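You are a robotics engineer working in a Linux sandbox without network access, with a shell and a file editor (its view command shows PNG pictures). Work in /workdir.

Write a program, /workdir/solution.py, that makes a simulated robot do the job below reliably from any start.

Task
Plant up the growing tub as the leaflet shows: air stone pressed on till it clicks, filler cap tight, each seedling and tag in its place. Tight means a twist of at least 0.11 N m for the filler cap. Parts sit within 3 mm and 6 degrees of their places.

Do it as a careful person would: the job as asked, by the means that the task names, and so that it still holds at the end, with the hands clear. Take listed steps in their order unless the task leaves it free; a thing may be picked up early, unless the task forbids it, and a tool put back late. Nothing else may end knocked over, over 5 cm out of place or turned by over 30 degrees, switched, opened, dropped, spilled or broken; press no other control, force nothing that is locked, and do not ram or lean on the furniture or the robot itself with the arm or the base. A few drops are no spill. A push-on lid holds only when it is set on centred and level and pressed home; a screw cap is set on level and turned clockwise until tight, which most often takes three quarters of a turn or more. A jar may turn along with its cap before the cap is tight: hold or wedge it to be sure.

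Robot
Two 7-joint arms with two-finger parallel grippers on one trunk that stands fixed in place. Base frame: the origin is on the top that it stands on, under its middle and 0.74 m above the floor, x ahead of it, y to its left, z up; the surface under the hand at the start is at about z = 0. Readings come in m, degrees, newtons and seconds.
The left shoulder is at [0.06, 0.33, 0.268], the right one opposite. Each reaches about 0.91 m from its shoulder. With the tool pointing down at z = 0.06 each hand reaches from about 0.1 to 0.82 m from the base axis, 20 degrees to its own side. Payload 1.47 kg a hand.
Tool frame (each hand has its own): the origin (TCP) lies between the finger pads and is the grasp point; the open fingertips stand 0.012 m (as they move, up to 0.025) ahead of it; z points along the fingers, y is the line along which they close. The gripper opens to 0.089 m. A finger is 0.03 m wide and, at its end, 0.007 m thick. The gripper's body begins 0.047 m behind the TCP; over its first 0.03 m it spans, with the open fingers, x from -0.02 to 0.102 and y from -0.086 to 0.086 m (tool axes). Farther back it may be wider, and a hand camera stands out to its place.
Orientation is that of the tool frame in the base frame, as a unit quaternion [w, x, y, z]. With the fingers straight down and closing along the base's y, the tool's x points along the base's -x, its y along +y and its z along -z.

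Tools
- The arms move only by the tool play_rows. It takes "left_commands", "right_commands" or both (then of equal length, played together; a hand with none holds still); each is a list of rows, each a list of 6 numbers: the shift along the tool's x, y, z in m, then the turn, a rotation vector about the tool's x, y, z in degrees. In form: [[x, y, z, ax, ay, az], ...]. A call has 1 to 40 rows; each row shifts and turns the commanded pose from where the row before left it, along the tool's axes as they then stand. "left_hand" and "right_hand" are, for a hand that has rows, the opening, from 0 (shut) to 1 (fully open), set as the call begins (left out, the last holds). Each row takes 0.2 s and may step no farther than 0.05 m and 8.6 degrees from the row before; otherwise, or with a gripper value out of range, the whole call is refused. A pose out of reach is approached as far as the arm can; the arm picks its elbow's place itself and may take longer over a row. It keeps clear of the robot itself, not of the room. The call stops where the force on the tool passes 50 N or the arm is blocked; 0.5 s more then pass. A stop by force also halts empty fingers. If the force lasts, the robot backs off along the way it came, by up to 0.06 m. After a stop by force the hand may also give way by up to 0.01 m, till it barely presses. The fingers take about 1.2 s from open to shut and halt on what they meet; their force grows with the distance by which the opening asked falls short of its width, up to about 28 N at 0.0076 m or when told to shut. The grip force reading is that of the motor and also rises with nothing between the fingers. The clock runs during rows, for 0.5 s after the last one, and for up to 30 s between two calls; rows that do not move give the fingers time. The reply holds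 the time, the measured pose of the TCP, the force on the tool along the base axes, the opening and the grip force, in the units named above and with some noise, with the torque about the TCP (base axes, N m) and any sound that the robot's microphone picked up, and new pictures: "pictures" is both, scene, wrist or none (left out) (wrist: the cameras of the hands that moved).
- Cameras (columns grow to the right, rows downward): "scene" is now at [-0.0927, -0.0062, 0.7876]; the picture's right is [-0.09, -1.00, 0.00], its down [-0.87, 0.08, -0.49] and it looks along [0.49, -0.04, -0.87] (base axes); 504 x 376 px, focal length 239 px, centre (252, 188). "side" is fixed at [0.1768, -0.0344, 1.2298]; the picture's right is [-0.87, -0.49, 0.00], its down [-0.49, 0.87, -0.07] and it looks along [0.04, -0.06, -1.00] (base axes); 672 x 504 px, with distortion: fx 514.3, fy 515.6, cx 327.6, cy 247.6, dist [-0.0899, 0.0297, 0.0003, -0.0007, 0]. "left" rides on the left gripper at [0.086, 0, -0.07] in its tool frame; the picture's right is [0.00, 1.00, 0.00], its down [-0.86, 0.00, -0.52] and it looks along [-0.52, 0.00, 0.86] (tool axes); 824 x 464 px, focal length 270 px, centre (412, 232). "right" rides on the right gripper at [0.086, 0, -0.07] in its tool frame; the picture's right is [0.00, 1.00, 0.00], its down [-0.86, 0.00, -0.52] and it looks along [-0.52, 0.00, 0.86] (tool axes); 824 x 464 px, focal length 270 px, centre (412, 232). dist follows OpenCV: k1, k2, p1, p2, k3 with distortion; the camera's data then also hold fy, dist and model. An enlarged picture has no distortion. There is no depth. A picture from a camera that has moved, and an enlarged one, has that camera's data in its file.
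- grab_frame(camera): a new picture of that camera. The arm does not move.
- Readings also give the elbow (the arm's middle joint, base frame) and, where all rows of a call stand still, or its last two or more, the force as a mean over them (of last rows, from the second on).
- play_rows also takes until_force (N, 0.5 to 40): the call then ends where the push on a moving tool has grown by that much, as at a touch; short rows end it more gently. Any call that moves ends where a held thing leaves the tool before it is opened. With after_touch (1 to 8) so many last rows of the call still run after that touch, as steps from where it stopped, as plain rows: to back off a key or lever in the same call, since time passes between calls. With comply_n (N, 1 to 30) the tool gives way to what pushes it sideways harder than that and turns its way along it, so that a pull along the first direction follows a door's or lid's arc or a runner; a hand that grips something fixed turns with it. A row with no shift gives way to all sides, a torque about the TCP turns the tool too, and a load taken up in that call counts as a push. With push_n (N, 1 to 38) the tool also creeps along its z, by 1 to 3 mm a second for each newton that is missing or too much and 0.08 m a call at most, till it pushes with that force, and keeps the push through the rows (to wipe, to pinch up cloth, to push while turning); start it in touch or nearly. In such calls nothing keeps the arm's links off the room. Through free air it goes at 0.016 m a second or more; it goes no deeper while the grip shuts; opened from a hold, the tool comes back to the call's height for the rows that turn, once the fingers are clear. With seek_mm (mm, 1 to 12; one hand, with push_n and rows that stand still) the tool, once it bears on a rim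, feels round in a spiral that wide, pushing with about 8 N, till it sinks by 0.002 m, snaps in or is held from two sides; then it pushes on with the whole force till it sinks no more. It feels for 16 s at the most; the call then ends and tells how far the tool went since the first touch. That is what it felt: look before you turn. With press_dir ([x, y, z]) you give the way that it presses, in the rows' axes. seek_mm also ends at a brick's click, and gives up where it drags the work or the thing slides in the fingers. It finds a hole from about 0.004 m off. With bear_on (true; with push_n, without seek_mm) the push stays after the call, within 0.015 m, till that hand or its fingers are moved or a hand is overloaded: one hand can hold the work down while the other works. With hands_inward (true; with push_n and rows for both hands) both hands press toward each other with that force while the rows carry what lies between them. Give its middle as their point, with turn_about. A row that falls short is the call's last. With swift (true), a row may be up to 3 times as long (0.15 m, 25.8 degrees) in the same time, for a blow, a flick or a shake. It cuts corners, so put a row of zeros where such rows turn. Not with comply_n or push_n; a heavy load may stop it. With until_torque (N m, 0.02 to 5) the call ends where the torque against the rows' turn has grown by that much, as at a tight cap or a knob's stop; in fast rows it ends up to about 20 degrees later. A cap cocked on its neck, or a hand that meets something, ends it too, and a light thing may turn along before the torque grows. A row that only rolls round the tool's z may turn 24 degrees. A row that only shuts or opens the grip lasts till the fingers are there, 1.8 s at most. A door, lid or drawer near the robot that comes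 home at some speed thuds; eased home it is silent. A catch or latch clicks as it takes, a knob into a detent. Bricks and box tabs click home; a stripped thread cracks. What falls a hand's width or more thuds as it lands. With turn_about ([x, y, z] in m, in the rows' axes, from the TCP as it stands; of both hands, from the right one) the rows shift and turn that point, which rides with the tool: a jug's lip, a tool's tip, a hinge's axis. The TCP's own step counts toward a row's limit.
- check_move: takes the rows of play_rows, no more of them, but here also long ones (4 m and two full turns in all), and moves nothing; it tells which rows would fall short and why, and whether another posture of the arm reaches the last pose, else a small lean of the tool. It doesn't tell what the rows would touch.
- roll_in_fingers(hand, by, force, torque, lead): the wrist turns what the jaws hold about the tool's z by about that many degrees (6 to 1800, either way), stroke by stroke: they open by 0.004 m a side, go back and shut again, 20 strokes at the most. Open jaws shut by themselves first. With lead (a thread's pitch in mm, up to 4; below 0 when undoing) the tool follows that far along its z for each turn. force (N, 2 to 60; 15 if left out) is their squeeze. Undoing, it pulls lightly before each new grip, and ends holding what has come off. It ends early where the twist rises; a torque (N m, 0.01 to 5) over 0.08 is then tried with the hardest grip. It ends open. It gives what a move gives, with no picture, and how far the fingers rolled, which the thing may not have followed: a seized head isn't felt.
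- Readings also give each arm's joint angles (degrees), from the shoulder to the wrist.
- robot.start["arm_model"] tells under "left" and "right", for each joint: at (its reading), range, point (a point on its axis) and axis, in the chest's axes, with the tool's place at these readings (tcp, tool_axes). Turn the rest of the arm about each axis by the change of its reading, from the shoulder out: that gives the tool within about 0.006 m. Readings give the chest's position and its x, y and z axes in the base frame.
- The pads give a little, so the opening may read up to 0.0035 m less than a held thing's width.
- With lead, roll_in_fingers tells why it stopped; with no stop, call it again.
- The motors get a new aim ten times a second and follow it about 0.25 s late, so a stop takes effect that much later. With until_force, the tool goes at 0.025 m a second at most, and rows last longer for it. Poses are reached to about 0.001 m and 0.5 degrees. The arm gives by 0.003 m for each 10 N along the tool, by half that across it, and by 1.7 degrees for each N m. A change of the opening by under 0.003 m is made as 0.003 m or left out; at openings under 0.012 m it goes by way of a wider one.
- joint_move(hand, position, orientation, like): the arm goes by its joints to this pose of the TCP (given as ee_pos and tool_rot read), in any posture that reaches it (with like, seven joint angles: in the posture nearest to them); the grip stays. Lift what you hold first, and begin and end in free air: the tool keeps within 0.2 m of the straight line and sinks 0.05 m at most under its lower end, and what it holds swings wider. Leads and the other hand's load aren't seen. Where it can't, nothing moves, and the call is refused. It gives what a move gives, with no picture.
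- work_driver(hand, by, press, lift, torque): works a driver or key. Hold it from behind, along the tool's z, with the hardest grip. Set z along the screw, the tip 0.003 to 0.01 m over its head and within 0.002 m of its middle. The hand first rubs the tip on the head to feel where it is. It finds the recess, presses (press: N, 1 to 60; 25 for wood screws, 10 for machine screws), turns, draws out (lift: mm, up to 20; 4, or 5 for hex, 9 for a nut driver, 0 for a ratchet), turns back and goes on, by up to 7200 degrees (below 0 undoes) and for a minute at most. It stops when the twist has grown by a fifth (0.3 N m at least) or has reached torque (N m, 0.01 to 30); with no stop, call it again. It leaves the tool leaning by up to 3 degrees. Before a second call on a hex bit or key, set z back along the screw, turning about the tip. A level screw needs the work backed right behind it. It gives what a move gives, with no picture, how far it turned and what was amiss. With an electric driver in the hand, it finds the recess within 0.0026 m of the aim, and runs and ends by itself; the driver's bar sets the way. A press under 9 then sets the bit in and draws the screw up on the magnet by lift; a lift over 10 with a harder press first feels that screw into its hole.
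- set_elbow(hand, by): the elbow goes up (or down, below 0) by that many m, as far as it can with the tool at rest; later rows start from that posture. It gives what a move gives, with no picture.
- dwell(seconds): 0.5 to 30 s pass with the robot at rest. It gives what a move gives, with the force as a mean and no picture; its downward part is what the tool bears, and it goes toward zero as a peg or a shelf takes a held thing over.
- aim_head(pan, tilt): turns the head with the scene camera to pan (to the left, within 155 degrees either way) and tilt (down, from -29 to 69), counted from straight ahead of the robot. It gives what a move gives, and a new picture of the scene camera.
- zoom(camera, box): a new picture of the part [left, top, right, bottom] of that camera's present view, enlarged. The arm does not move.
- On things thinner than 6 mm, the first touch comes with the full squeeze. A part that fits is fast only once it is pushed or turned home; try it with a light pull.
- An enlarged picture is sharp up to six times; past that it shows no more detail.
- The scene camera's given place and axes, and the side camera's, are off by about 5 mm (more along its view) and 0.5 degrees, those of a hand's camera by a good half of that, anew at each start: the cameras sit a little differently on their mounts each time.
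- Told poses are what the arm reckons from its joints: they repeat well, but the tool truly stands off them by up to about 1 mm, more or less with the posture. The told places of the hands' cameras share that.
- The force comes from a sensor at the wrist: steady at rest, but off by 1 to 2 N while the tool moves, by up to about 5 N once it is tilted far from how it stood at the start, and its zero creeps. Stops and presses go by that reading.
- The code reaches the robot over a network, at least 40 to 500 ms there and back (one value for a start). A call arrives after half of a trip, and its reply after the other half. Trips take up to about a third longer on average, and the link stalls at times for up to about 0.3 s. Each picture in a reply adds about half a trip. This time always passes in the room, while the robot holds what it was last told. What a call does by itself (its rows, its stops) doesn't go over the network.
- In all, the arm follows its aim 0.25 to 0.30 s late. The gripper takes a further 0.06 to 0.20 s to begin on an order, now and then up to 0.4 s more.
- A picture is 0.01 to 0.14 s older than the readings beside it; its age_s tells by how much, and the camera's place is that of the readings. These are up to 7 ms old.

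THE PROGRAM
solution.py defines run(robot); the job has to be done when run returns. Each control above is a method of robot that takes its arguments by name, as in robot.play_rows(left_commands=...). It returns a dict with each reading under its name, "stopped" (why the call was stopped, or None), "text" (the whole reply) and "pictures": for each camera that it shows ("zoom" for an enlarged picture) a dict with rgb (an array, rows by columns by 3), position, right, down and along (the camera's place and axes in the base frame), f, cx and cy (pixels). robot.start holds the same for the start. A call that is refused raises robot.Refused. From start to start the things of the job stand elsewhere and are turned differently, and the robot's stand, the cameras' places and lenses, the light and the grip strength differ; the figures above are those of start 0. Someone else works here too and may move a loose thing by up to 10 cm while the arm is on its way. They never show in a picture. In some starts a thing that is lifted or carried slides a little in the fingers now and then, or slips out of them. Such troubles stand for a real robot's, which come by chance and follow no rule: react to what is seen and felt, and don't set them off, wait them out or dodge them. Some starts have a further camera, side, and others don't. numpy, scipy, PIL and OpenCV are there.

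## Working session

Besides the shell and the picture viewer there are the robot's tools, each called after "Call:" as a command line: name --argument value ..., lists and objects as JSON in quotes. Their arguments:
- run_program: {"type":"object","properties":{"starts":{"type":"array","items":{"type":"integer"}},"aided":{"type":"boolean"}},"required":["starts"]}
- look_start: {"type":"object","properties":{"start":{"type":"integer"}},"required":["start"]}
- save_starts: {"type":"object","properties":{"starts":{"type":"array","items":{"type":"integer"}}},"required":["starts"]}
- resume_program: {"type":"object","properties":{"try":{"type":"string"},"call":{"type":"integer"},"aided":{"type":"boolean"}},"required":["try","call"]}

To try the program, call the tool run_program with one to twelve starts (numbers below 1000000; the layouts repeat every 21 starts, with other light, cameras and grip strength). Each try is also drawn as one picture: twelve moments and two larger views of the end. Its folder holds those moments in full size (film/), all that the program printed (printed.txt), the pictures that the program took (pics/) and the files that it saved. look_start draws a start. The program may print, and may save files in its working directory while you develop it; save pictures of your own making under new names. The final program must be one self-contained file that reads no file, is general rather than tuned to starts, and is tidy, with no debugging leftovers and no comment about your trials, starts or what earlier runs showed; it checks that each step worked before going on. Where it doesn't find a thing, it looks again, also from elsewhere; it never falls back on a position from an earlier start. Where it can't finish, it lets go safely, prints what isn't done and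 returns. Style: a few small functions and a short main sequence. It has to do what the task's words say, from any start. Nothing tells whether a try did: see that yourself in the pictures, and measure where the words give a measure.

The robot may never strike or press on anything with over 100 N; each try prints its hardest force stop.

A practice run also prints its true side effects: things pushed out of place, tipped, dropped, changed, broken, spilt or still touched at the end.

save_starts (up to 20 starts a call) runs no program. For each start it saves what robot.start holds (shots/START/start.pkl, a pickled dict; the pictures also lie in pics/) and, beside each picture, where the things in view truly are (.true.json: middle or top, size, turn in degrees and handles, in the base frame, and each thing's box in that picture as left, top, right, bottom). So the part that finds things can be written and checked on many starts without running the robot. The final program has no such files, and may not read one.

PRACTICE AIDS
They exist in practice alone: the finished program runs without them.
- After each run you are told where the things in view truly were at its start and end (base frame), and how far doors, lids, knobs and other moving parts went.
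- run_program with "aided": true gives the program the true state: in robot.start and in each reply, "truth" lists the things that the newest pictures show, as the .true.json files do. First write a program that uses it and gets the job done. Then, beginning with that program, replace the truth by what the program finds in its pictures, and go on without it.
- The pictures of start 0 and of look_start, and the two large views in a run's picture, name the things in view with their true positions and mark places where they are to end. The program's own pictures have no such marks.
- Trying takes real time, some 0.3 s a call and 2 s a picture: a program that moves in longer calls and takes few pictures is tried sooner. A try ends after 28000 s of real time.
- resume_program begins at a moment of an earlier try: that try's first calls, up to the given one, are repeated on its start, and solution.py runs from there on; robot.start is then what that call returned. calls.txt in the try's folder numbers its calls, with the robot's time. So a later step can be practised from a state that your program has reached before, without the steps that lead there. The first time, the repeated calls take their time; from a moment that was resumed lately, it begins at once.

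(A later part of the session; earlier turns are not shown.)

View /workdir/tmp/m.png

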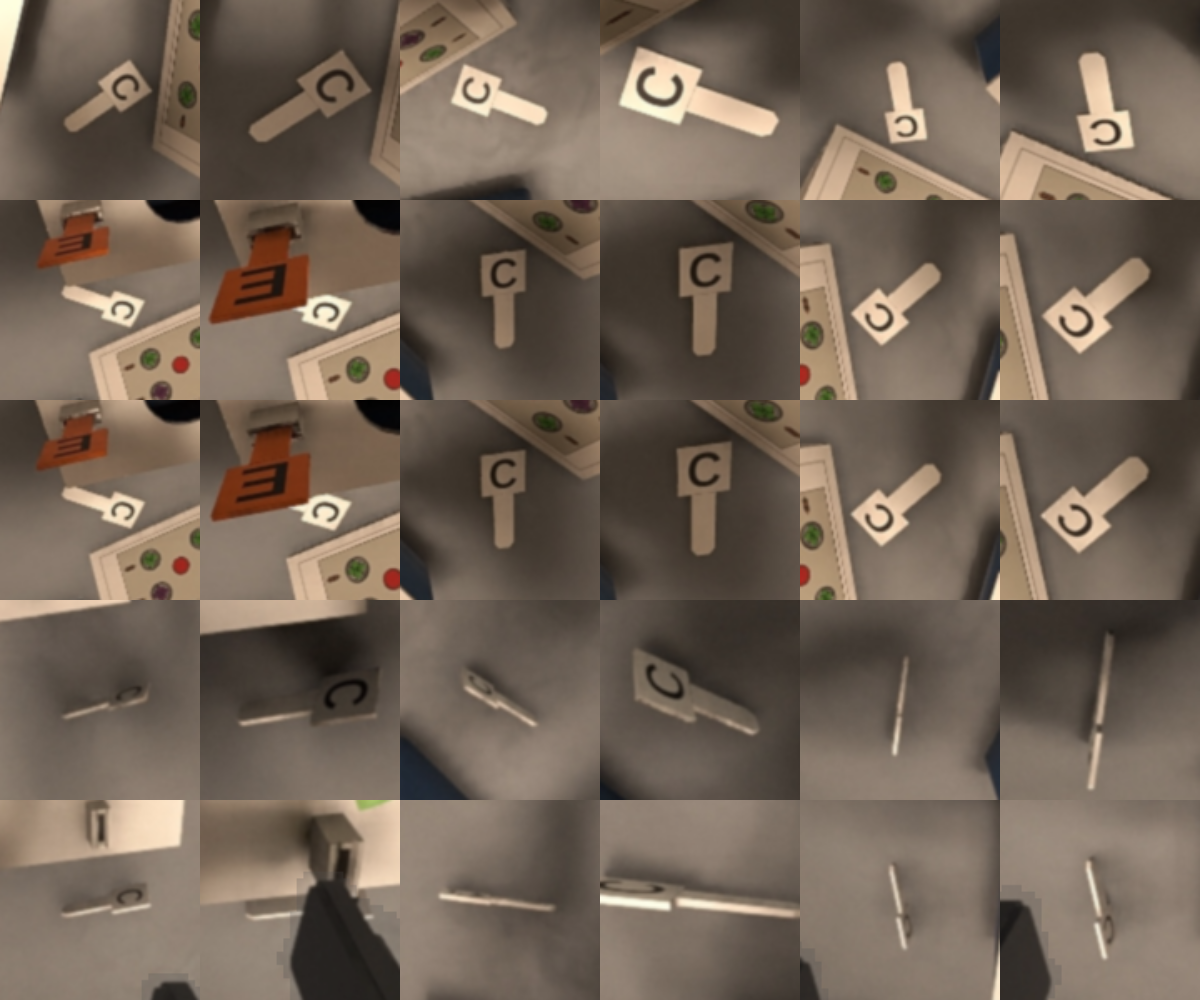

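```bash
cd /workdir; ps aux | grep -E "python" | grep -v grep; ls src tmp | head -100; wc -l src/*.py; tail -5 tmp/ev3_0.txt tmp/ev3_1.txt
```

```text
src:
a_head.py
b_kinds.py
c_arm.py
d_view.py
e_room.py
f_plan.py
g_find.py
h_steps.py

tmp:
a.txt
ac1.py
ac2.py
acc.pkl
an3.py
an4.py
an5.py
b.txt
b1.py
b2.py
b3.py
b4.py
brief.py
c1.py
cases021.pkl
ck.py
cs.py
dbg.py
drops.py
e1.py
e2.py
e3.py
e4.py
e5.py
e6.py
ed.py
ev.py
ev2.py
ev3.py
ev3_0.txt
ev4.py
f0.out
f1.out
f1.py
f2.pkl
f2.py
f3.py
f4.py
f4a.txt
f4b.txt
f5.py
f6.py
f7.py
fake.py
fall.py
falls.pkl
feat0.pkl
feat1.pkl
fin.py
fin2.py
fit0.py
g1.py
g2.py
g3.py
ids.pkl
kin0.py
lay.py
layouts.pkl
lg.py
lib0.py
logs.py
m.png
m2.png
m3.png
mk.py
mkid.py
mont.py
o1.py
overview.py
p1.py
p1.txt
p10.py
p2.py
p2.txt
p3.py
p4.py
p5.py
p6.py
p7.py
p8.py
p9.py
par_l.pkl
pl1.py
pl2.out
pl2.py
pl3.py
pl_a.txt
pl_b.txt
postures.pkl
  135 src/a_head.py
  142 src/b_kinds.py
  174 src/c_arm.py
  152 src/d_view.py
  151 src/e_room.py
  186 src/f_plan.py
  275 src/g_find.py
  250 src/h_steps.py
 1465 totaltail: option used in invalid context -- 5
```

```bash
cd /workdir; cat src/a_head.py src/b_kinds.py src/c_arm.py
```

```text
"""Plant up the growing tub: air stone, lid, filler cap, net pots, seedlings and tags.

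Lengths are in metres, angles in degrees, and poses are 4 x 4 matrices in the base frame.
"""
import itertools
import warnings
from collections import Counter
from contextlib import suppress
from dataclasses import dataclass, replace

import cv2
import numpy as np
from numpy.linalg import inv, norm
from scipy.linalg import null_space
from scipy.optimize import least_squares
from scipy.sparse.csgraph import dijkstra
from scipy.spatial.transform import Rotation


class Setback(Exception):
    """A step did not work out as planned."""


class Refusal(Setback):
    """The robot would not make a move."""


# ---------------------------------------------------------------- geometry

def pose(x=0.0, y=0.0, z=0.0, yaw=0.0, pitch=0.0, roll=0.0):
    T = np.eye(4)
    T[:3, :3] = Rotation.from_euler("ZYX", [yaw, pitch, roll], degrees=True).as_matrix()
    T[:3, 3] = x, y, z
    return T


def moved(T, points):
    return points @ np.swapaxes(T[..., :3, :3], -1, -2) + T[..., None, :3, 3]


def at_height(T, z):
    T = T.copy()
    T[..., 2, 3] = z
    return T


def unit(vectors):
    return vectors / norm(vectors, axis=-1, keepdims=True).clip(1e-12)


def heading(vector):
    return np.degrees(np.arctan2(vector[..., 1], vector[..., 0]))


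def wrapped(angle, period=360):
    return (angle + period / 2) % period - period / 2


def apart(A, B):
    """Distance between two poses, seen from above."""
    return norm(A[:2, 3] - B[:2, 3])


def tilt(T):
    return np.degrees(np.arccos(np.clip(T[2, 2], -1, 1)))


def ring(radius, z, x=0.0, y=0.0, count=40):
    a = np.linspace(0, 2 * np.pi, count, endpoint=False)
    return np.c_[x + radius * np.cos(a), y + radius * np.sin(a), np.full(count, z)]


def slab(half_x, half_y, *heights, x=0.0, y=0.0):
    corners = itertools.product((x - half_x, x + half_x), (y - half_y, y + half_y), heights)
    return np.array(list(corners))


def block(T, half_x, half_y, top, radius=0.0, x=0.0, y=0.0):
    """An upright obstacle: a rectangle in the frame T, grown by a radius."""
    centre = (T @ pose(x, y))[:3, 3]
    return [centre[0], centre[1], np.radians(heading(T[:3, 0])), half_x, half_y, radius, centre[2] + top]


def clearance(centres, radii, blocks):
    """Least distance from each set of spheres to the blocks."""
    x, y, turn, half_x, half_y, radius, top = np.array(blocks, np.float32).T
    c = centres.astype(np.float32)[..., None]
    dx, dy = c[..., 0, :] - x, c[..., 1, :] - y
    u = np.abs(dx * np.cos(turn) + dy * np.sin(turn)) - half_x
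    v = np.abs(dy * np.cos(turn) - dx * np.sin(turn)) - half_y
    side = np.hypot(u.clip(0), v.clip(0)) + np.maximum(u, v).clip(None, 0) - radius
    above = c[..., 2, :] - top
    distance = np.hypot(side.clip(0), above.clip(0)) + np.maximum(side, above).clip(None, 0)
    return (distance.min(-1) - radii).min(-1)


def spacing(centres, radii, other_centres, other_radii):
    """Least distance between two sets of spheres, for each posture."""
    return (norm(centres[:, :, None] - other_centres[:, None], axis=-1) - other_radii - radii[:, None]).min((1, 2))


def ground_gap(places, blocks):
    """How far each place is from the nearest block, seen from above."""
    return clearance(places[:, None] * [1, 1, 0] - [0, 0, 1], 0, blocks)


def silhouette(body, eye, count):
    """Points spread along the outline that an eye sees of a body of convex pieces, and their tangents."""
    pieces = body.reshape(-1, *body.shape[-2:])
    back = unit(unit(eye - pieces).mean((0, 1)))
    across = null_space([back])[:, 0]

    def flat(points):
        return (points - eye) @ np.c_[across, np.cross(back, across)] / ((eye - points) @ back)[:, None]

    hulls = [piece[cv2.convexHull(np.float32(flat(piece)), returnPoints=False)[:, 0]] for piece in pieces]
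    corners, sides = np.vstack(hulls), np.vstack([np.roll(hull, -1, 0) - hull for hull in hulls])
    ends = np.cumsum(norm(sides, axis=1))
    way = (np.arange(count) + 0.5) / count * ends[-1]
    side = np.searchsorted(ends, way)
    tangents = unit(sides[side])
    points = corners[side] + sides[side] - tangents * (ends[side] - way)[:, None]
    bare = np.ones(count, bool)
    for hull in hulls:
        inward = unit(np.cross(hull - eye, hull - np.roll(hull, -1, 0)))
        bare &= ((points - eye) @ inward.T).min(1) < 1e-4
    return points[bare], tangents[bare]


def rim(shape, width, count=24):
    """Pairs of points just inside and just outside a shape's outline."""
    places, tangents = silhouette(shape, np.array([0, 0, 99]), count)
    outward = np.cross(tangents, [0, 0, 1])
    inside = places - min(width, np.ptp(places, axis=0)[:2].min() / 2) * outward
    return np.stack([inside, inside + 2 * width * outward], 1)


# ---------------------------------------------------------------- the parts

@dataclass(eq=False)
class Kind:
    """What is known of a part, in its own frame (origin under its middle).

    mark: how to spot it from above: hue, height, contrast and the point pairs that show it.
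    outlines: convex bodies, each with the hue in which it stands out.
    solids: the arguments of block() that cover it.
    yaws: the turns in which it looks different.
    width, grip_height: where the fingertips take it.
    rests: the tilts at which it can come to rest.
    sign: what tells its ends apart: a hue, points that show it and points that don't.
    tone: its log colour, relative to the bench's grey.
    """
    name: str
    mark: tuple
    outlines: list
    solids: list
    yaws: tuple = (0,)
    width: float = 0.0
    grip_height: float = 0.0
    rests: tuple = (0,)
    sign: tuple = None
    tone: tuple = None

    @property
    def round(self):
        return len(self.yaws) == 1

    @property
    def height(self):
        return max(solid[2] for solid in self.solids)

    @property
    def radius(self):
        return norm(self.outlines[0][0][..., :2], axis=-1).max()


def turned(*profile):
    return np.vstack([ring(radius, z) for radius, z in profile])


CORNERS = list(itertools.product((1, -1), (1, -1)))
HOLES = [(0.066 * i, 0.043 * j) for i, j in CORNERS]
SLOTS = [(0.122 * i, 0.043 * j) for i, j in CORNERS]
HALF_TURN = tuple(range(0, 180, 4))
FRONT = rim(slab(0.21, 0.025, 0, y=0.017), 0.009, 48)
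PLUG = [(turned((0.0145, 0.0043), (0.0172, 0.0442)), "dark")]
BLADE = [(np.array([slab(0.007, 0.0011, 0, 0.038), slab(0.015, 0.0011, 0.038, 0.068)]), None)]

TUB = Kind("tub", ("blue", 0.07, 0.25, rim(slab(0.147, 0.092, 0), 0.015, 36)),
           [(slab(0.145, 0.09, 0, 0.084), "blue"), (turned((0.0112, 0.006), (0.0112, 0.018)), "pale")],
           [(0.145, 0.09, 0.003)] + [(0.145, 0.003, 0.085, 0, 0, y) for y in (-0.087, 0.087)]
           + [(0.003, 0.09, 0.085, 0, x, 0) for x in (-0.142, 0.142)], HALF_TURN)
LID = Kind("lid", ("bright", 0.015, 0.3, np.vstack([rim(slab(0.145, 0.09, 0), 0.007, 28)]
                                                   + [rim(ring(0.0223, 0, *hole), -0.007, 4) for hole in HOLES])),
           [(slab(0.145, 0.09, 0.014), "bright")] + [(ring(0.0223, 0.014, *hole), "dark") for hole in HOLES]
           + [(slab(0.0075, 0.0016, 0.029, x=x, y=y), "dark") for x, y in SLOTS],
           [(0.145, 0.09, 0), (0, 0, 0.04, 0.016)], HALF_TURN, 0.032, 0.02)
LEAFLET = Kind("leaflet", ("pale", 0.015, 0.2, FRONT[FRONT[:, 1, 1] < 0.04]),
               [(np.vstack([slab(0.21, 0, 0.004), slab(0.21, 0, 0.264, y=0.15)]), None)],
               [(0.212, 0.095 - y / 2, 1.73 * y + 0.035, 0, 0, 0.095 + y / 2) for y in np.arange(0, 0.15, 0.017)],
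               tuple(range(-110, -69, 2)))
HOLDER = Kind("tag holder", ("bright", 0.015, 0.2, rim(slab(0.095, 0.0215, 0), 0.006, 32)),
              [(slab(0.095, 0.0215, 0.012), "bright")], [(0.095, 0.0215, 0.028)], HALF_TURN)
STONE = Kind("air stone", ("blue", 0.015, 0.5, rim(ring(0.0155, 0), 0.007)),
             [(turned((0.0144, 0), (0.0144, 0.028), (0.009, 0.031)), "blue")], [(0, 0, 0.03, 0.015)],
             (0,), 0.0285, 0.012, (0, 90, 180), ("dark", ring(0.002, 0), ring(0.009, 0)), (-0.7, -0.35, -0.1))
CAP = Kind("filler cap", ("red", 0.015, 0.6, rim(ring(0.02, 0), 0.006)),
           [(turned((0.0197, 0.001), (0.0197, 0.0185)), "red")], [(0, 0, 0.018, 0.02)],
           (0,), 0.0396, 0.005, (0, 90, 180), ("dark", ring(0.014, 0), ring(0.018, 0)), (0.25, -0.68, -0.72))
POT = Kind("net pot", ("dark", 0.03, 0.6, rim(ring(0.027, 0), 0.007)),
           [(np.array([turned((0.0165, 0), (0.022, 0.027)), turned((0.0256, 0.027), (0.0256, 0.0368))]), "dark")],
           [(0, 0, 0.036, 0.026)], (0,), 0.049, 0.027, (0, 74, 180), None, (-1.35, -1.4, -1.4))
GREEN, PURPLE = (Kind(f"{colour} seedling", (colour, 0.07, 0.17, rim(ring(0.018, 0), 0.011)), PLUG,
                      [(0, 0, 0.078, 0.019)], (0,), 0.0336, 0.032, (0, 86),
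                      (colour, turned((0.009, 0.066), (0.009, 0.074)), ring(0.005, 0.02)), (-1.05, -1.22, -1.37))
                 for colour in ("green", "purple"))
ORANGE, WHITE = TAGS = [Kind(f"{colour} tag", (name, 0.053, 0.45, rim(slab(0.015, 0.0011, 0), 0.006)), BLADE,
                             [(0.015, 0.002, 0.068)], HALF_TURN, 0.0023, 0.048, (0, 90, 78), None, tone)
                        for colour, name, tone in (("orange", "red", (-0.15, -0.75, -1.35)), ("white", "bright", (0.1, 0.1, 0.05)))]


def resting(kind):
    """For each way in which a part can rest: the kind with the mark that it then has, and its pose over the ground."""
    for angle in kind.rests:
        tipped = pose(pitch=angle) @ pose(yaw=90 * (kind in TAGS and angle == 90))
        points = moved(tipped, kind.outlines[0][0]).reshape(-1, 3)
        frame = pose(*-points.mean(0)[:2], -points[:, 2].min()) @ tipped
        body, name = moved(frame, kind.outlines[0][0]), kind.outlines[0][1] or kind.mark[0]
        fallen = replace(kind, mark=(name, body[..., 2].mean(), 0.45, rim(body, 0.005)),
                         yaws=range(0, 360, 15) if angle < 180 else (0,))
        yield (fallen, frame) if angle else (kind, pose())


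@dataclass(eq=False)
class Thing:
    """A part in the room, or a seat for one, placed relative to the thing that carries it."""
    kind: Kind
    offset: np.ndarray
    base: "Thing" = None
    away: bool = False
    mishaps: int = 0

    @property
    def pose(self):
        return self.base.pose @ self.offset if self.base else self.offset

    @property
    def middle(self):
        return (self.pose @ pose(z=self.kind.height / 2))[:3, 3]

    @property
    def body(self):
        return moved(self.pose, self.kind.outlines[0][0]).reshape(-1, 3)

    @property
    def upright(self):
        return tilt(self.pose) < 1

    @property
    def flat(self):
        return self.kind in TAGS and abs(self.pose[2, 1]) > 0.7

    def spun(self, turn):
        """The same, turned about the vertical through its middle; for what nothing carries."""
        return replace(self, offset=pose(*self.middle, turn) @ pose(*-self.middle) @ self.offset)

    def fills(self, seat):
        off = self.middle - seat.middle
        return self.kind is seat.kind and not self.away and tilt(self.pose) < 6 and norm(off) < 0.004 and off[2] < 0.0015

    def blocks(self):
        if self.away or self.kind is POT and self.base:
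            return []
        if self.upright:
            return [block(self.pose, *solid) for solid in self.kind.solids]
        centre, size, turn = cv2.minAreaRect(np.float32(self.body[:, :2]))
        return [block(pose(*centre, 0, turn), size[0] / 2, size[1] / 2, self.body[:, 2].max())]


# ---------------------------------------------------------------- arms

FULL_GAP = 0.089
HOVER = 0.25
TUCKED = ([-35, 0, 125, 0, 90], [-10, 0, 95, 0, 95])
EASY_RANGE = np.array([[-170, -110, -170, 15, -170, -90, -160], [170, 110, 170, 184, 170, 170, 160]])
STILL = [0.0] * 6
HAND_BODY = [(0.045, 0, -0.04, 0.016), (0.086, 0, -0.07, 0.027), (0.068, 0, -0.105, 0.03), (0.04, 0, -0.14, 0.035),
             (0, 0, -0.14, 0.05)]


def tip_length(gap):
    """How far the fingertips stand ahead of the grasp point."""
    return np.sqrt(0.055 ** 2 - (gap / 2 - 0.01) ** 2) - 0.03


def finger_spheres(gap):
    """Rows of x, y, z and radius that cover the fingers, in the tool frame."""
    tip, half = tip_length(gap), gap / 2
    finger = [(x, half + 0.004, tip - 0.004, 0.005) for x in (-0.011, 0, 0.011)]
    finger += [(x, half + 0.007, tip - back, 0.009) for x in (-0.008, 0.008) for back in (0.017, 0.031)]
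    finger += [(0, half + 0.008, tip - 0.05, 0.019), (0, 0.75 * half + 0.028, tip - 0.077, 0.026), (0, 0.03, -0.1, 0.042)]
    return np.array(finger + [(x, -y, z, r) for x, y, z, r in finger])


class Arm:
    """One arm: its kinematics, its latest readings and its basic moves."""

    def __init__(self, robot, side, readings):
        self.robot, self.side, self.readings = robot, side, readings
        model, chest = robot.start["arm_model"][side], np.array(robot.start["chest position"])
        self.zero, self.limits = np.array(model["at"]), np.array(model["range"])
        self.points = np.array(model["point"]) + chest
        self.axes = np.array(model["axis"]) / norm(model["axis"], axis=1)[:, None]
        self.home = pose(*(model["tcp"] + chest))
        self.home[:3, :3] = Rotation.from_matrix(np.array(model["tool_axes"]).T).as_matrix()
        self.foot = pose(*self.points[0, :2])
        self.inward = -np.sign(self.foot[1, 3])
        self.rest = self.read("joint angles")
        self.links = self.cover_links()
        self.mount, self.grey, self.load, self.snags, self.clicked = np.zeros(6), np.zeros(3), [], [], False

    def cover_links(self):
        """For each link up to the wrist, rows of x, y, z and radius at the model's posture."""
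        _, shoulder, top, elbow, _, wrist, flange = self.points
        up, out, bend = top - shoulder, -self.inward * self.axes, self.home[:3, 2]
        back = self.axes[4] * (self.axes[4] @ (elbow - wrist))
        links = [[(shoulder, 0.06)],
                 [(shoulder + share * up - 0.07 * out[1], 0.056) for share in (0, 0.17, 0.34)]
                 + [(shoulder + share * up, 0.056) for share in (0.45, 0.62, 0.8)],
                 [(elbow, 0.058), (elbow - 0.035 * out[3], 0.056), (shoulder + 0.92 * up, 0.056)]
                 + [(shoulder + 0.96 * up - 0.028 * out[3], 0.052)],
                 [(elbow + 0.068 * out[3], 0.067), ((elbow + wrist + 0.8 * back) / 2 + 0.068 * out[3], 0.06)]
                 + [(wrist + 0.8 * back + 0.05 * out[3], 0.054)] + [(wrist + share * back, 0.052) for share in (0.75, 0.6, 0.45)],
                 [(wrist + share * back + side * out[5], 0.044) for share, side in ((0.35, 0.045), (0.18, 0.07), (0, 0.068))],
                 [(wrist, 0.056), (flange - 0.125 * bend, 0.052), (flange - 0.07 * bend, 0.052), (flange - 0.02 * bend, 0.052)]]
        return [np.array([[*centre, radius] for centre, radius in link]) for link in links]

    def read(self, name):
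        return np.array(self.readings[f"{self.side}_{name}"], float)

    @property
    def tool(self):
        T = pose(*self.read("ee_pos"))
        T[:3, :3] = Rotation.from_quat(np.roll(self.read("tool_rot"), -1)).as_matrix()
        return T

    def frames(self, Q):
        """How each link has moved from the model's posture, for rows of joint angles."""
        turns = np.tile(np.eye(4), (7, len(Q), 1, 1))
        for turn, point, axis, angle in zip(turns, self.points, self.axes, (Q - self.zero).T):
            turn[:, :3, :3] = Rotation.from_rotvec(angle[:, None] * axis, degrees=True).as_matrix()
            turn[:, :3, 3] = point - turn[:, :3, :3] @ point
        return np.array(list(itertools.accumulate(turns, np.matmul)))

    def forward(self, q):
        return self.frames(q[None])[6, 0] @ self.home

    def inverse(self, goals, Q):
        """Joint angles near Q for the goal poses, and whether each is reached."""
        for _ in range(25):
            frames = self.frames(Q).swapaxes(0, 1)
            T, axes = frames[:, 6] @ self.home, (frames[..., :3, :3] @ self.axes[..., None])[..., 0]
            places = moved(frames, self.points[:, None])[:, :, 0]
            turn = Rotation.from_matrix(goals[:, :3, :3] @ T[:, :3, :3].transpose(0, 2, 1)).as_rotvec()
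            error = np.hstack([goals[:, :3, 3] - T[:, :3, 3], 0.3 * turn])
            J = np.concatenate([np.cross(axes, T[:, None, :3, 3] - places), 0.3 * axes], 2)
            damped = J.transpose(0, 2, 1) @ J + 1e-4 * np.eye(6)
            step = np.degrees(J @ np.linalg.solve(damped, error[..., None]))[..., 0]
            step /= np.maximum(1, np.abs(step).max(1) / 20)[:, None]
            Q = np.clip(Q + step, self.limits[:, 0] + 3, self.limits[:, 1] - 3)
        return Q, norm(error, axis=1) < 0.001

    def guess(self, goals, swing):
        """Elbow-up joint angles to start a search from, with the elbow swung aside."""
        bearing = heading(goals[:, :3, 3] - self.foot[:3, 3])
        Q = np.tile([0.0, -30, 0, 140, 0, 70, 0], (len(goals), 1))
        Q[:, 0] = self.axes[0, 2] * bearing + swing
        Q[:, 2] -= swing
        Q[:, 6] = self.axes[0, 2] * wrapped(bearing - 90 - heading(goals[:, :3, 1]))
        return Q

    def spheres(self, Q, gap, load=()):
        """Spheres that cover the links, then the hand and a load: centres, radii, count of links."""
        frames, hand = self.frames(Q), np.vstack([finger_spheres(gap), HAND_BODY, *load])
        frames[6] = frames[6] @ self.home
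        centres = [moved(frame, rows[:, :3]) for frame, rows in zip(frames, self.links + [hand])]
        radii = np.vstack(self.links + [hand])[:, 3]
        return np.concatenate(centres, 1), radii, len(radii) - len(hand)

    def call(self, control, **arguments):
        try:
            reply = getattr(self.robot, control)(**arguments)
        except self.robot.Refused as refusal:
            raise Refusal(f"the {self.side} arm refused a move: {refusal}") from refusal
        self.readings.update(reply)
        self.clicked |= "heard: snap" in reply["text"]
        if "left the tool" in str(reply.get("stopped")):
            raise Setback(f"something slipped out of the {self.side} hand")
        return reply

    def play(self, rows, gap=None, **options):
        if gap is not None:
            options[f"{self.side}_hand"] = float(np.clip(gap / FULL_GAP, 0, 1))
        return self.call("play_rows", **{f"{self.side}_commands": rows}, **options)

    def slide(self, goal, step=0.04, **options):
        """Move the tool on a straight line."""
        start = self.tool
        shift = goal[:3, 3] - start[:3, 3]
        turn = Rotation.from_matrix(start[:3, :3].T @ goal[:3, :3]).as_rotvec(degrees=True)
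        count = int(np.clip(np.ceil(max(norm(shift) / step, norm(turn) / 8)), 1, 39))
        frames = start[:3, :3] @ Rotation.from_rotvec(np.outer(np.arange(count), turn / count), True).as_matrix()
        rows = [[*map(float, R.T @ shift / count), *map(float, turn / count)] for R in frames]
        return self.play(rows + [STILL], **options)

    def lower(self, goal, gap=None, force=4, step=0.01):
        """Line up over a goal, then sink till it is reached or touched. Returns the height left."""
        self.slide(at_height(goal, self.tool[2, 3]), gap=gap)
        self.slide(goal, step, until_force=force)
        return self.tool[2, 3] - goal[2, 3]

    def reach(self, goal, gap=None):
        """Sink to a goal in free air. A place where that fails is shunned from then on."""
        if self.lower(goal, gap) > 0.003:
            self.snags.append(goal)
            raise Setback(f"something is in the way of the {self.side} hand")

    def rise(self):
        """Go straight up to the height for travelling, gently at first."""
        for height, step in ((min(HOVER, self.tool[2, 3] + 0.03), 0.006), (HOVER, 0.025)):
            if height > self.tool[2, 3] + 0.002:
                self.slide(at_height(self.tool, height), step)

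    def press(self, force, rows, **options):
        """Push straight down for the time of so many rows."""
        self.play([STILL] * rows, push_n=force, press_dir=(-self.tool[2, :3]).tolist(), **options)

    def let_go(self, gap):
        self.load = []
        if self.read("finger_gap") < gap:
            self.play([STILL] * 2, gap=gap)
        self.rise()

    def swing(self, q):
        """Move by the joints to a posture."""
        T = self.forward(q)
        quaternion = np.roll(Rotation.from_matrix(T[:3, :3]).as_quat(), 1)
        reply = self.call("joint_move", hand=self.side, position=T[:3, 3].tolist(),
                          orientation=quaternion.tolist(), like=q.tolist())
        if reply["stopped"]:
            raise Setback(f"the {self.side} arm was stopped on its way")
```

```bash
cd /workdir; cat src/d_view.py src/e_room.py
```

```text
# ---------------------------------------------------------------- pictures

class View:
    """One picture of a hand camera, and how far away the robot itself blocks each pixel."""

    def __init__(self, arm, picture, spheres):
        self.arm, self.tool = arm, arm.tool
        self.told = pose(*picture["position"])
        self.told[:3, :3] = np.array([picture["right"], picture["down"], picture["along"]]).T
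        self.focal, self.centre = picture["f"], np.array([picture["cx"], picture["cy"]]) - 0.5
        height, width = picture["rgb"].shape[:2]
        pixels = np.stack(np.meshgrid(np.arange(1.5, width, 4), np.arange(1.5, height, 4)), -1)
        rays = np.dstack([(pixels - self.centre) / self.focal, np.ones(pixels.shape[:2])])
        centres = moved(inv(self.camera()), spheres[:, :3])
        along = unit(rays) @ centres.T
        pierced = ((centres ** 2).sum(1) - along ** 2 < (spheres[:, 3] + 0.002) ** 2) & (along > 0)
        cover = cv2.resize(np.where(pierced, along, 9).min(2), (width, height), interpolation=cv2.INTER_NEAREST)
        rgb = cv2.GaussianBlur(picture["rgb"].astype(np.float32), (0, 0), 0.8)
        self.layers, self.screens = np.dstack([np.log(rgb + 8), cover]).astype(np.float32), []

    def camera(self, mount=None):
        return self.told @ pose(*(self.arm.mount if mount is None else mount))

    def project(self, points, mount=None):
        camera = self.camera(mount)
        local = (points - camera[:3, 3]) @ camera[:3, :3]
        return local[..., :2] / local[..., 2:].clip(1e-3) * self.focal + self.centre

    def colours(self, points, nudge=0.0):
        """Log colours, relative to the bench's grey, for a 2-D array of points; NaN where unseen."""
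        u, v = np.moveaxis(self.project(points) + nudge, -1, 0).astype(np.float32)
        seen = cv2.remap(self.layers, u, v, cv2.INTER_LINEAR, borderValue=(np.nan,) * 4)
        sight = self.told[:3, 3] - points
        open_view = seen[..., 3] > norm(sight, axis=-1) - 0.04
        if self.screens:
            steps = points[..., None, :] + unit(sight)[..., None, :] * np.arange(0.004, 0.14, 0.005)[:, None]
            open_view &= clearance(steps, 0, self.screens) > 0
        return np.where(open_view[..., None], seen[..., :3] - self.arm.grey, np.nan)


HUES = {
    "bright": lambda r, g, b: (r + g + b) / 3,
    "dark": lambda r, g, b: -(r + g + b) / 3,
    "blue": lambda r, g, b: b - r,
    "pale": lambda r, g, b: r + g - b,
    "red": lambda r, g, b: r - np.maximum(g, b),
    "green": lambda r, g, b: g - np.maximum(r, b),
    "purple": lambda r, g, b: np.minimum(r, b) - g,
}


def hue(name, colours):
    return HUES[name](*np.moveaxis(colours, -1, 0))


def grid(centre, half_x, half_y, z, step=0.003):
    xs, ys = (c + np.arange(-half, half + step / 2, step) for c, half in zip(centre, (half_x, half_y)))
    return np.stack(np.meshgrid(xs, ys, [z], indexing="ij"), -1)[:, :, 0]


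def mosaic(views, points):
    """The colours that the steeper views agree on."""
    layers = []
    for view in views:
        ray = points - view.told[:3, 3]
        steep = np.hypot(ray[..., 0], ray[..., 1]) < -1.2 * ray[..., 2]
        layers.append(np.where(steep[..., None], view.colours(points), np.nan))
    layers = np.sort(layers, axis=0)
    count = np.isfinite(layers).sum(0, keepdims=True)
    return sum(np.take_along_axis(layers, i.clip(0), 0)[0] for i in ((count - 1) // 2, count // 2)) / 2


def candidates(kind, views, centre, half_x, half_y, z, step=0.003):
    """Poses at which the kind's mark shows in an area, best first, with their scores."""
    name, level, contrast, pairs = kind.mark
    points = grid(centre, half_x, half_y, z + level, step)
    image = np.pad(hue(name, mosaic(views, points)).astype(np.float32) / contrast, 90, constant_values=np.nan)
    rows, columns = points.shape[:2]
    best, best_yaw = np.full((rows, columns), -1.0), np.zeros((rows, columns))
    for yaw in kind.yaws:
        total, seen = np.zeros((2, rows, columns), np.float32)
        for pair in np.rint(moved(pose(yaw=yaw), pairs) / step).astype(int) + 90:
            inner, outer = (image[i:i + rows, j:j + columns] for i, j, _ in pair)
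            rise = np.clip(inner - outer, -1, 1)
            total += np.where(np.isfinite(rise), rise, 0)
            seen += np.isfinite(rise)
        score = total / np.maximum(seen, 0.7 * len(pairs))
        best_yaw[score > best] = yaw
        best = np.maximum(best, score)
    best = cv2.GaussianBlur(best, (0, 0), 0.7)
    peaks = np.argwhere((best >= cv2.dilate(best, np.ones((11, 11)))) & (best > 0.25))
    found = [(best[i, j], pose(*points[i, j, :2], z, best_yaw[i, j])) for i, j in peaks]
    return sorted(found, key=lambda entry: -entry[0])


def edges(view, body, name, reach):
    """Find the edges near a body's outline: outline points, pixels found, normals, pixel size."""
    count = int(np.clip(norm(np.ptp(body.reshape(-1, 3), axis=0)) / 0.0007, 24, 120))
    points, tangents = silhouette(body, view.camera()[:3, 3], count)
    pixel = norm(points - view.told[:3, 3], axis=1).min() / view.focal
    pixels = view.project(points)
    normals = unit(view.project(points + 1e-4 * tangents) - pixels)[:, ::-1] * [-1, 1]
    span = np.clip(np.ceil(reach / pixel), 2, 60)
    offsets = np.arange(-span - 2, span + 2.1, 0.5)
    colours = view.colours(points[:, None], offsets[:, None] * normals[:, None])
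    seen = np.isfinite(colours).all((1, 2))
    steps = colours[seen, 1:-7] - colours[seen, 7:-1]
    slope = hue(name, steps) if name else norm(steps, axis=2)
    peak = (slope * (1 - 0.3 * (offsets[4:-4] / span) ** 2)).argmax(1)
    light = np.exp(2 * np.take_along_axis(colours[seen], (peak[:, None] + np.arange(9))[..., None], 1))
    gains = (np.diff(light, axis=1) * (light[:, -1:] - light[:, :1])).sum(2).clip(1e-12)
    shift = offsets[peak] + gains @ np.arange(0.25, 4, 0.5) / gains.sum(1)
    shift[slope.max(1) < 0.1] = 99
    return points[seen], pixels[seen] + shift[:, None] * normals[seen], normals[seen], pixel


def fit(views, outlines, T, spread, reach=0.008, axes=None, calibrate=None):
    """Adjust a pose, within its spread along some axes, until the outlines lie on the pictures' edges.

    Returns the pose and, for each view, the share of the outlines that was found.
    With calibrate, the mount of that arm's camera is adjusted as well.
    """
    if not views:
        raise Setback("no camera gets a view of the place")
    if axes is None:
        axes = pose(*moved(T, outlines[0][0]).reshape(-1, 3).mean(0))
    scale = np.r_[spread, [0.003] * 3 + [0.4] * 3 if calibrate else [0] * 6]
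    free, first, x = scale > 0, inv(axes) @ T, np.zeros(12)
    for reach in reach * np.array([1, 0.6, 0.3, 0.15, 0.1]):
        found = [(view, *edges(view, moved(T, body), name, reach)) for view in views for body, name in outlines]
        found = [(view, moved(inv(T), points), pixels, normals, max(1, 0.0003 / pixel, reach / pixel / 4))
                 for view, points, pixels, normals, pixel in found]

        def misfit(values):
            x[free] = values * scale[free]
            T = axes @ pose(*x[:6]) @ first
            return np.concatenate([((view.project(moved(T, points), x[6:] if calibrate else None) - pixels) * normals).sum(1) / noise
                                   for view, points, pixels, normals, noise in found])

        def cost(values):
            error = misfit(values)
            return np.r_[np.sign(error) * np.sqrt(np.log1p(error ** 2)), values]

        error = misfit(least_squares(cost, x[free] / scale[free], max_nfev=12).x)
        T = axes @ pose(*x[:6]) @ first
        if calibrate:
            calibrate.mount = x[6:].copy()
    hits = np.split(np.abs(error) < 1.5, np.cumsum([len(entry[1]) for entry in found])[:-1])
    shares = np.reshape([hit.mean() if len(hit) > 10 else np.nan for hit in hits], (len(views), -1))
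    return T, np.nan_to_num(np.nanmean(shares, 1))


# ---------------------------------------------------------------- the room

def bench_end(view):
    """Where the grey bench gives way to the warm floor, on the robot's right."""
    points = grid((0.5, -0.675), 0.2, 0.325, 0, 0.004)
    colours = view.colours(points)
    warmth = np.where(colours.max(2) > np.log(33), -hue("blue", colours), np.nan)
    fall = np.nan_to_num(np.clip(warmth[:, :-4] - warmth[:, 4:], -0.25, 0.25)).mean(0)
    return points[0, fall.argmax() + 2, 1]


class Room:
    """The arms, the things and the free space between them. One arm works while the other rests."""

    def __init__(self, robot):
        readings = dict(robot.start)
        self.arms = [Arm(robot, side, readings) for side in ("left", "right")]
        self.end = bench_end(self.view(self.arms[1], robot.start["pictures"]["right"]))
        self.fixtures = [block(pose(0, self.end - 0.558), 2, 0.5, 2), block(pose(0.18, self.end - 0.13), 0.03, 0.1, 2, 0.012),
                         block(pose(-0.08), 0.03, 0, 1, 0.05), block(pose(-0.02), 0.06, 0, 0.08, 0.045),
                         block(pose(0.36, self.end + 1.62), 0.12, 0.5, 0.11),
                         block(pose(0.62, self.end + 1.8), 0.12, 0.5, 0.27)]
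        self.fixtures += [block(arm.foot, 0, 0, 0.015, 0.066) for arm in self.arms]
        self.bench = (0.32, self.end + 0.56), 0.39, 0.58
        self.things, self.job, self.stands = [], [], []
        self.explored, self.in_doubt = False, False
        self.rounds, self.random = itertools.count(), np.random.default_rng(0)

    def other(self, arm):
        return self.arms[arm is self.arms[0]]

    def all(self, *kinds):
        return [thing for thing in self.things if thing.kind in kinds]

    def blocks(self, without=None):
        if not self.explored:
            return self.fixtures + [block(pose(0.6), 0.1, 1, 0.27), block(pose(), 2, 2, 0.15)]
        return self.fixtures + [solid for thing in self.things if thing is not without for solid in thing.blocks()]

    def ground(self, kind, place):
        """The height at which a part comes to rest at a place: on the bench, the tub or the lid."""
        tops = {TUB: 0.084} if kind is LID else {TUB: 0.006, LID: 0.014}
        return max([0] + [thing.pose[2, 3] + tops[thing.kind] for thing in self.all(*tops)
                          if (np.abs(moved(inv(thing.pose), place[None])[0, :2]) < (0.145, 0.09)).all()])

    def holds_up(self, kind, place, ground):
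        """Whether a part at a place is still on the bench, and on the same ground."""
        centre, *halves = self.bench
        return bool(np.all(np.abs(place[:2] - centre) < np.subtract(halves, 0.04))) and self.ground(kind, place) == ground

    def vacant(self, thing):
        """The seats and stands that a thing fits into and that no other thing takes."""
        others = [other for other in self.things if other.kind.outlines is thing.kind.outlines and other is not thing]
        return [replace(seat, kind=thing.kind) for seat in self.job + self.stands
                if seat.kind.outlines is thing.kind.outlines and all(apart(seat.pose, o.pose) > 0.015 for o in others)]

    def view(self, arm, picture):
        other = self.other(arm)
        centres, radii, _ = other.spheres(other.read("joint angles")[None], other.read("finger_gap"))
        fingers = finger_spheres(arm.read("finger_gap"))
        columns = [(*a.foot[:2, 3], z, 0.05) for a in self.arms for z in np.arange(0.03, 0.25, 0.05)]
        return View(arm, picture, np.vstack([np.c_[centres[0], radii], columns,
                                             np.c_[moved(arm.tool, fingers[:, :3]), fingers[:, 3]]]))

    def look(self, arm):
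        return self.view(arm, arm.call("grab_frame", camera=arm.side)["pictures"][arm.side])

    def margin(self, arm, Q, gap, without=None, load=()):
        """The free space around the arm in each posture: to the room, the other arm, itself and the bench."""
        centres, radii, links = arm.spheres(Q, gap, load)
        other = self.other(arm)
        theirs, their_radii, _ = other.spheres(other.rest[None], FULL_GAP)
        columns = [block(arm.foot, 0, 0, 0.34, 0.06), block(other.foot, 0, 0, 0.25, 0.052)]
        upper, wrist, lowest = slice(7), slice(links - 4, None), centres[..., 2] - radii
        margins = [clearance(centres, radii, self.blocks(without)),
                   spacing(centres, radii, theirs, their_radii) - 0.06,
                   spacing(centres[:, wrist], radii[wrist], centres[:, upper], radii[upper]),
                   clearance(centres[:, links:], radii[links:].clip(0.025), columns),
                   lowest[:, radii > 0.02].min(1) - 0.004]
        return np.where(lowest.min(1) > -0.002, np.min(margins, 0), -1)

    def toll(self, arm, leg, ends):
        """What it costs that a leg leaves little room. Near the ends of the way, their own room is enough."""
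        Q = np.linspace(*leg, 2 + int(np.ptp(leg, axis=0).max() / 2.5))
        space = self.margin(arm, np.vstack([ends, Q]), arm.read("finger_gap"), load=arm.load)
        wanted = (space[:2] - 0.004 + 0.0004 * np.abs(Q[:, None] - ends).max(2)).min(1).clip(None, 0.011)
        return 2e4 * max(0, np.max(wanted - space[2:])) if np.all(space[2:] > wanted.clip(None, -0.003)) else np.inf

    def route(self, arm, goal, refused):
        """The postures on a short and free way to a goal, drawing the hand in between if need be."""
        ends = np.array([arm.read("joint angles"), goal])
        vias = np.array([np.r_[turn, tuck, roll] for tuck in (*TUCKED, *ends[:, 1:6])
                         for turn in (*ends[:, 0], 25) for roll in ends[:, 6]])
        strays = self.random.choice(np.vstack([vias, *[ends] * 8]), 90) + self.random.normal(0, 12, (90, 7))
        vias = np.vstack([vias, strays.clip(*EASY_RANGE)])
        stops = np.vstack([ends, vias[self.margin(arm, vias, FULL_GAP, load=arm.load) > 0.004][:60]])
        costs, checked = 80 + np.abs(stops[:, None] - stops).max(2), set()
        for leg in refused:
            costs[np.ix_(*(np.abs(stops - end).max(1) < 30 for end in leg))] = np.inf
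        while (onward := dijkstra(costs.T, indices=1, return_predecessors=True)[1])[0] >= 0:
            way = [0]
            while way[-1] != 1:
                way.append(onward[way[-1]])
            fresh = set(zip(way, way[1:])) - checked
            if not fresh:
                return stops[way[1:]]
            for leg in fresh:
                costs[leg] += self.toll(arm, stops[list(leg)], ends)
            checked |= fresh
        raise Setback(f"there is no free way for the {arm.side} arm")

    def travel(self, arm, goal):
        """Go to a posture, by another way if the robot refuses one. A goal that fails is shunned from then on."""
        self.rest(self.other(arm))
        refused = []
        arm.snags.append(arm.forward(goal))
        for _ in range(6):
            try:
                for posture in self.route(arm, goal, refused):
                    arm.swing(posture)
                return arm.snags.pop()
            except Refusal:
                refused.append(np.array([arm.read("joint angles"), posture]))
        raise Setback(f"the {arm.side} arm finds no way there")

    def rest(self, arm):
        if np.abs(arm.read("joint angles") - arm.rest).max() > 5:
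            self.travel(arm, arm.rest)

    def lookouts(self, arm, bearings):
        """High postures that look down on the bench at these bearings, counted inward."""
        postures = []
        for bearing in bearings:
            goals = np.array([arm.foot @ pose(yaw=bearing * arm.inward) @ pose(reach, 0, 0.43, 0, -lean, 180)
                              for reach, lean in ((0.38, 20), (0.42, 10), (0.46, 0))])
            Q, reached = arm.inverse(goals, arm.guess(goals, 0))
            postures += list(Q[reached & (self.margin(arm, Q, FULL_GAP) > 0.01)][:1])
        return postures

    def make_way(self):
        """Raise both hands and give each arm a resting place at its own side."""
        for arm in self.arms:
            raised = arm.tool
            raised[1:3, 3] = np.maximum(raised[1:3, 3], [self.end + 0.1, 0.38])
            arm.slide(raised)
            arm.rest = arm.read("joint angles")
        for arm in self.arms:
            arm.rest = self.lookouts(arm, range(-50, 30, 10))[0]
            self.rest(arm)
```

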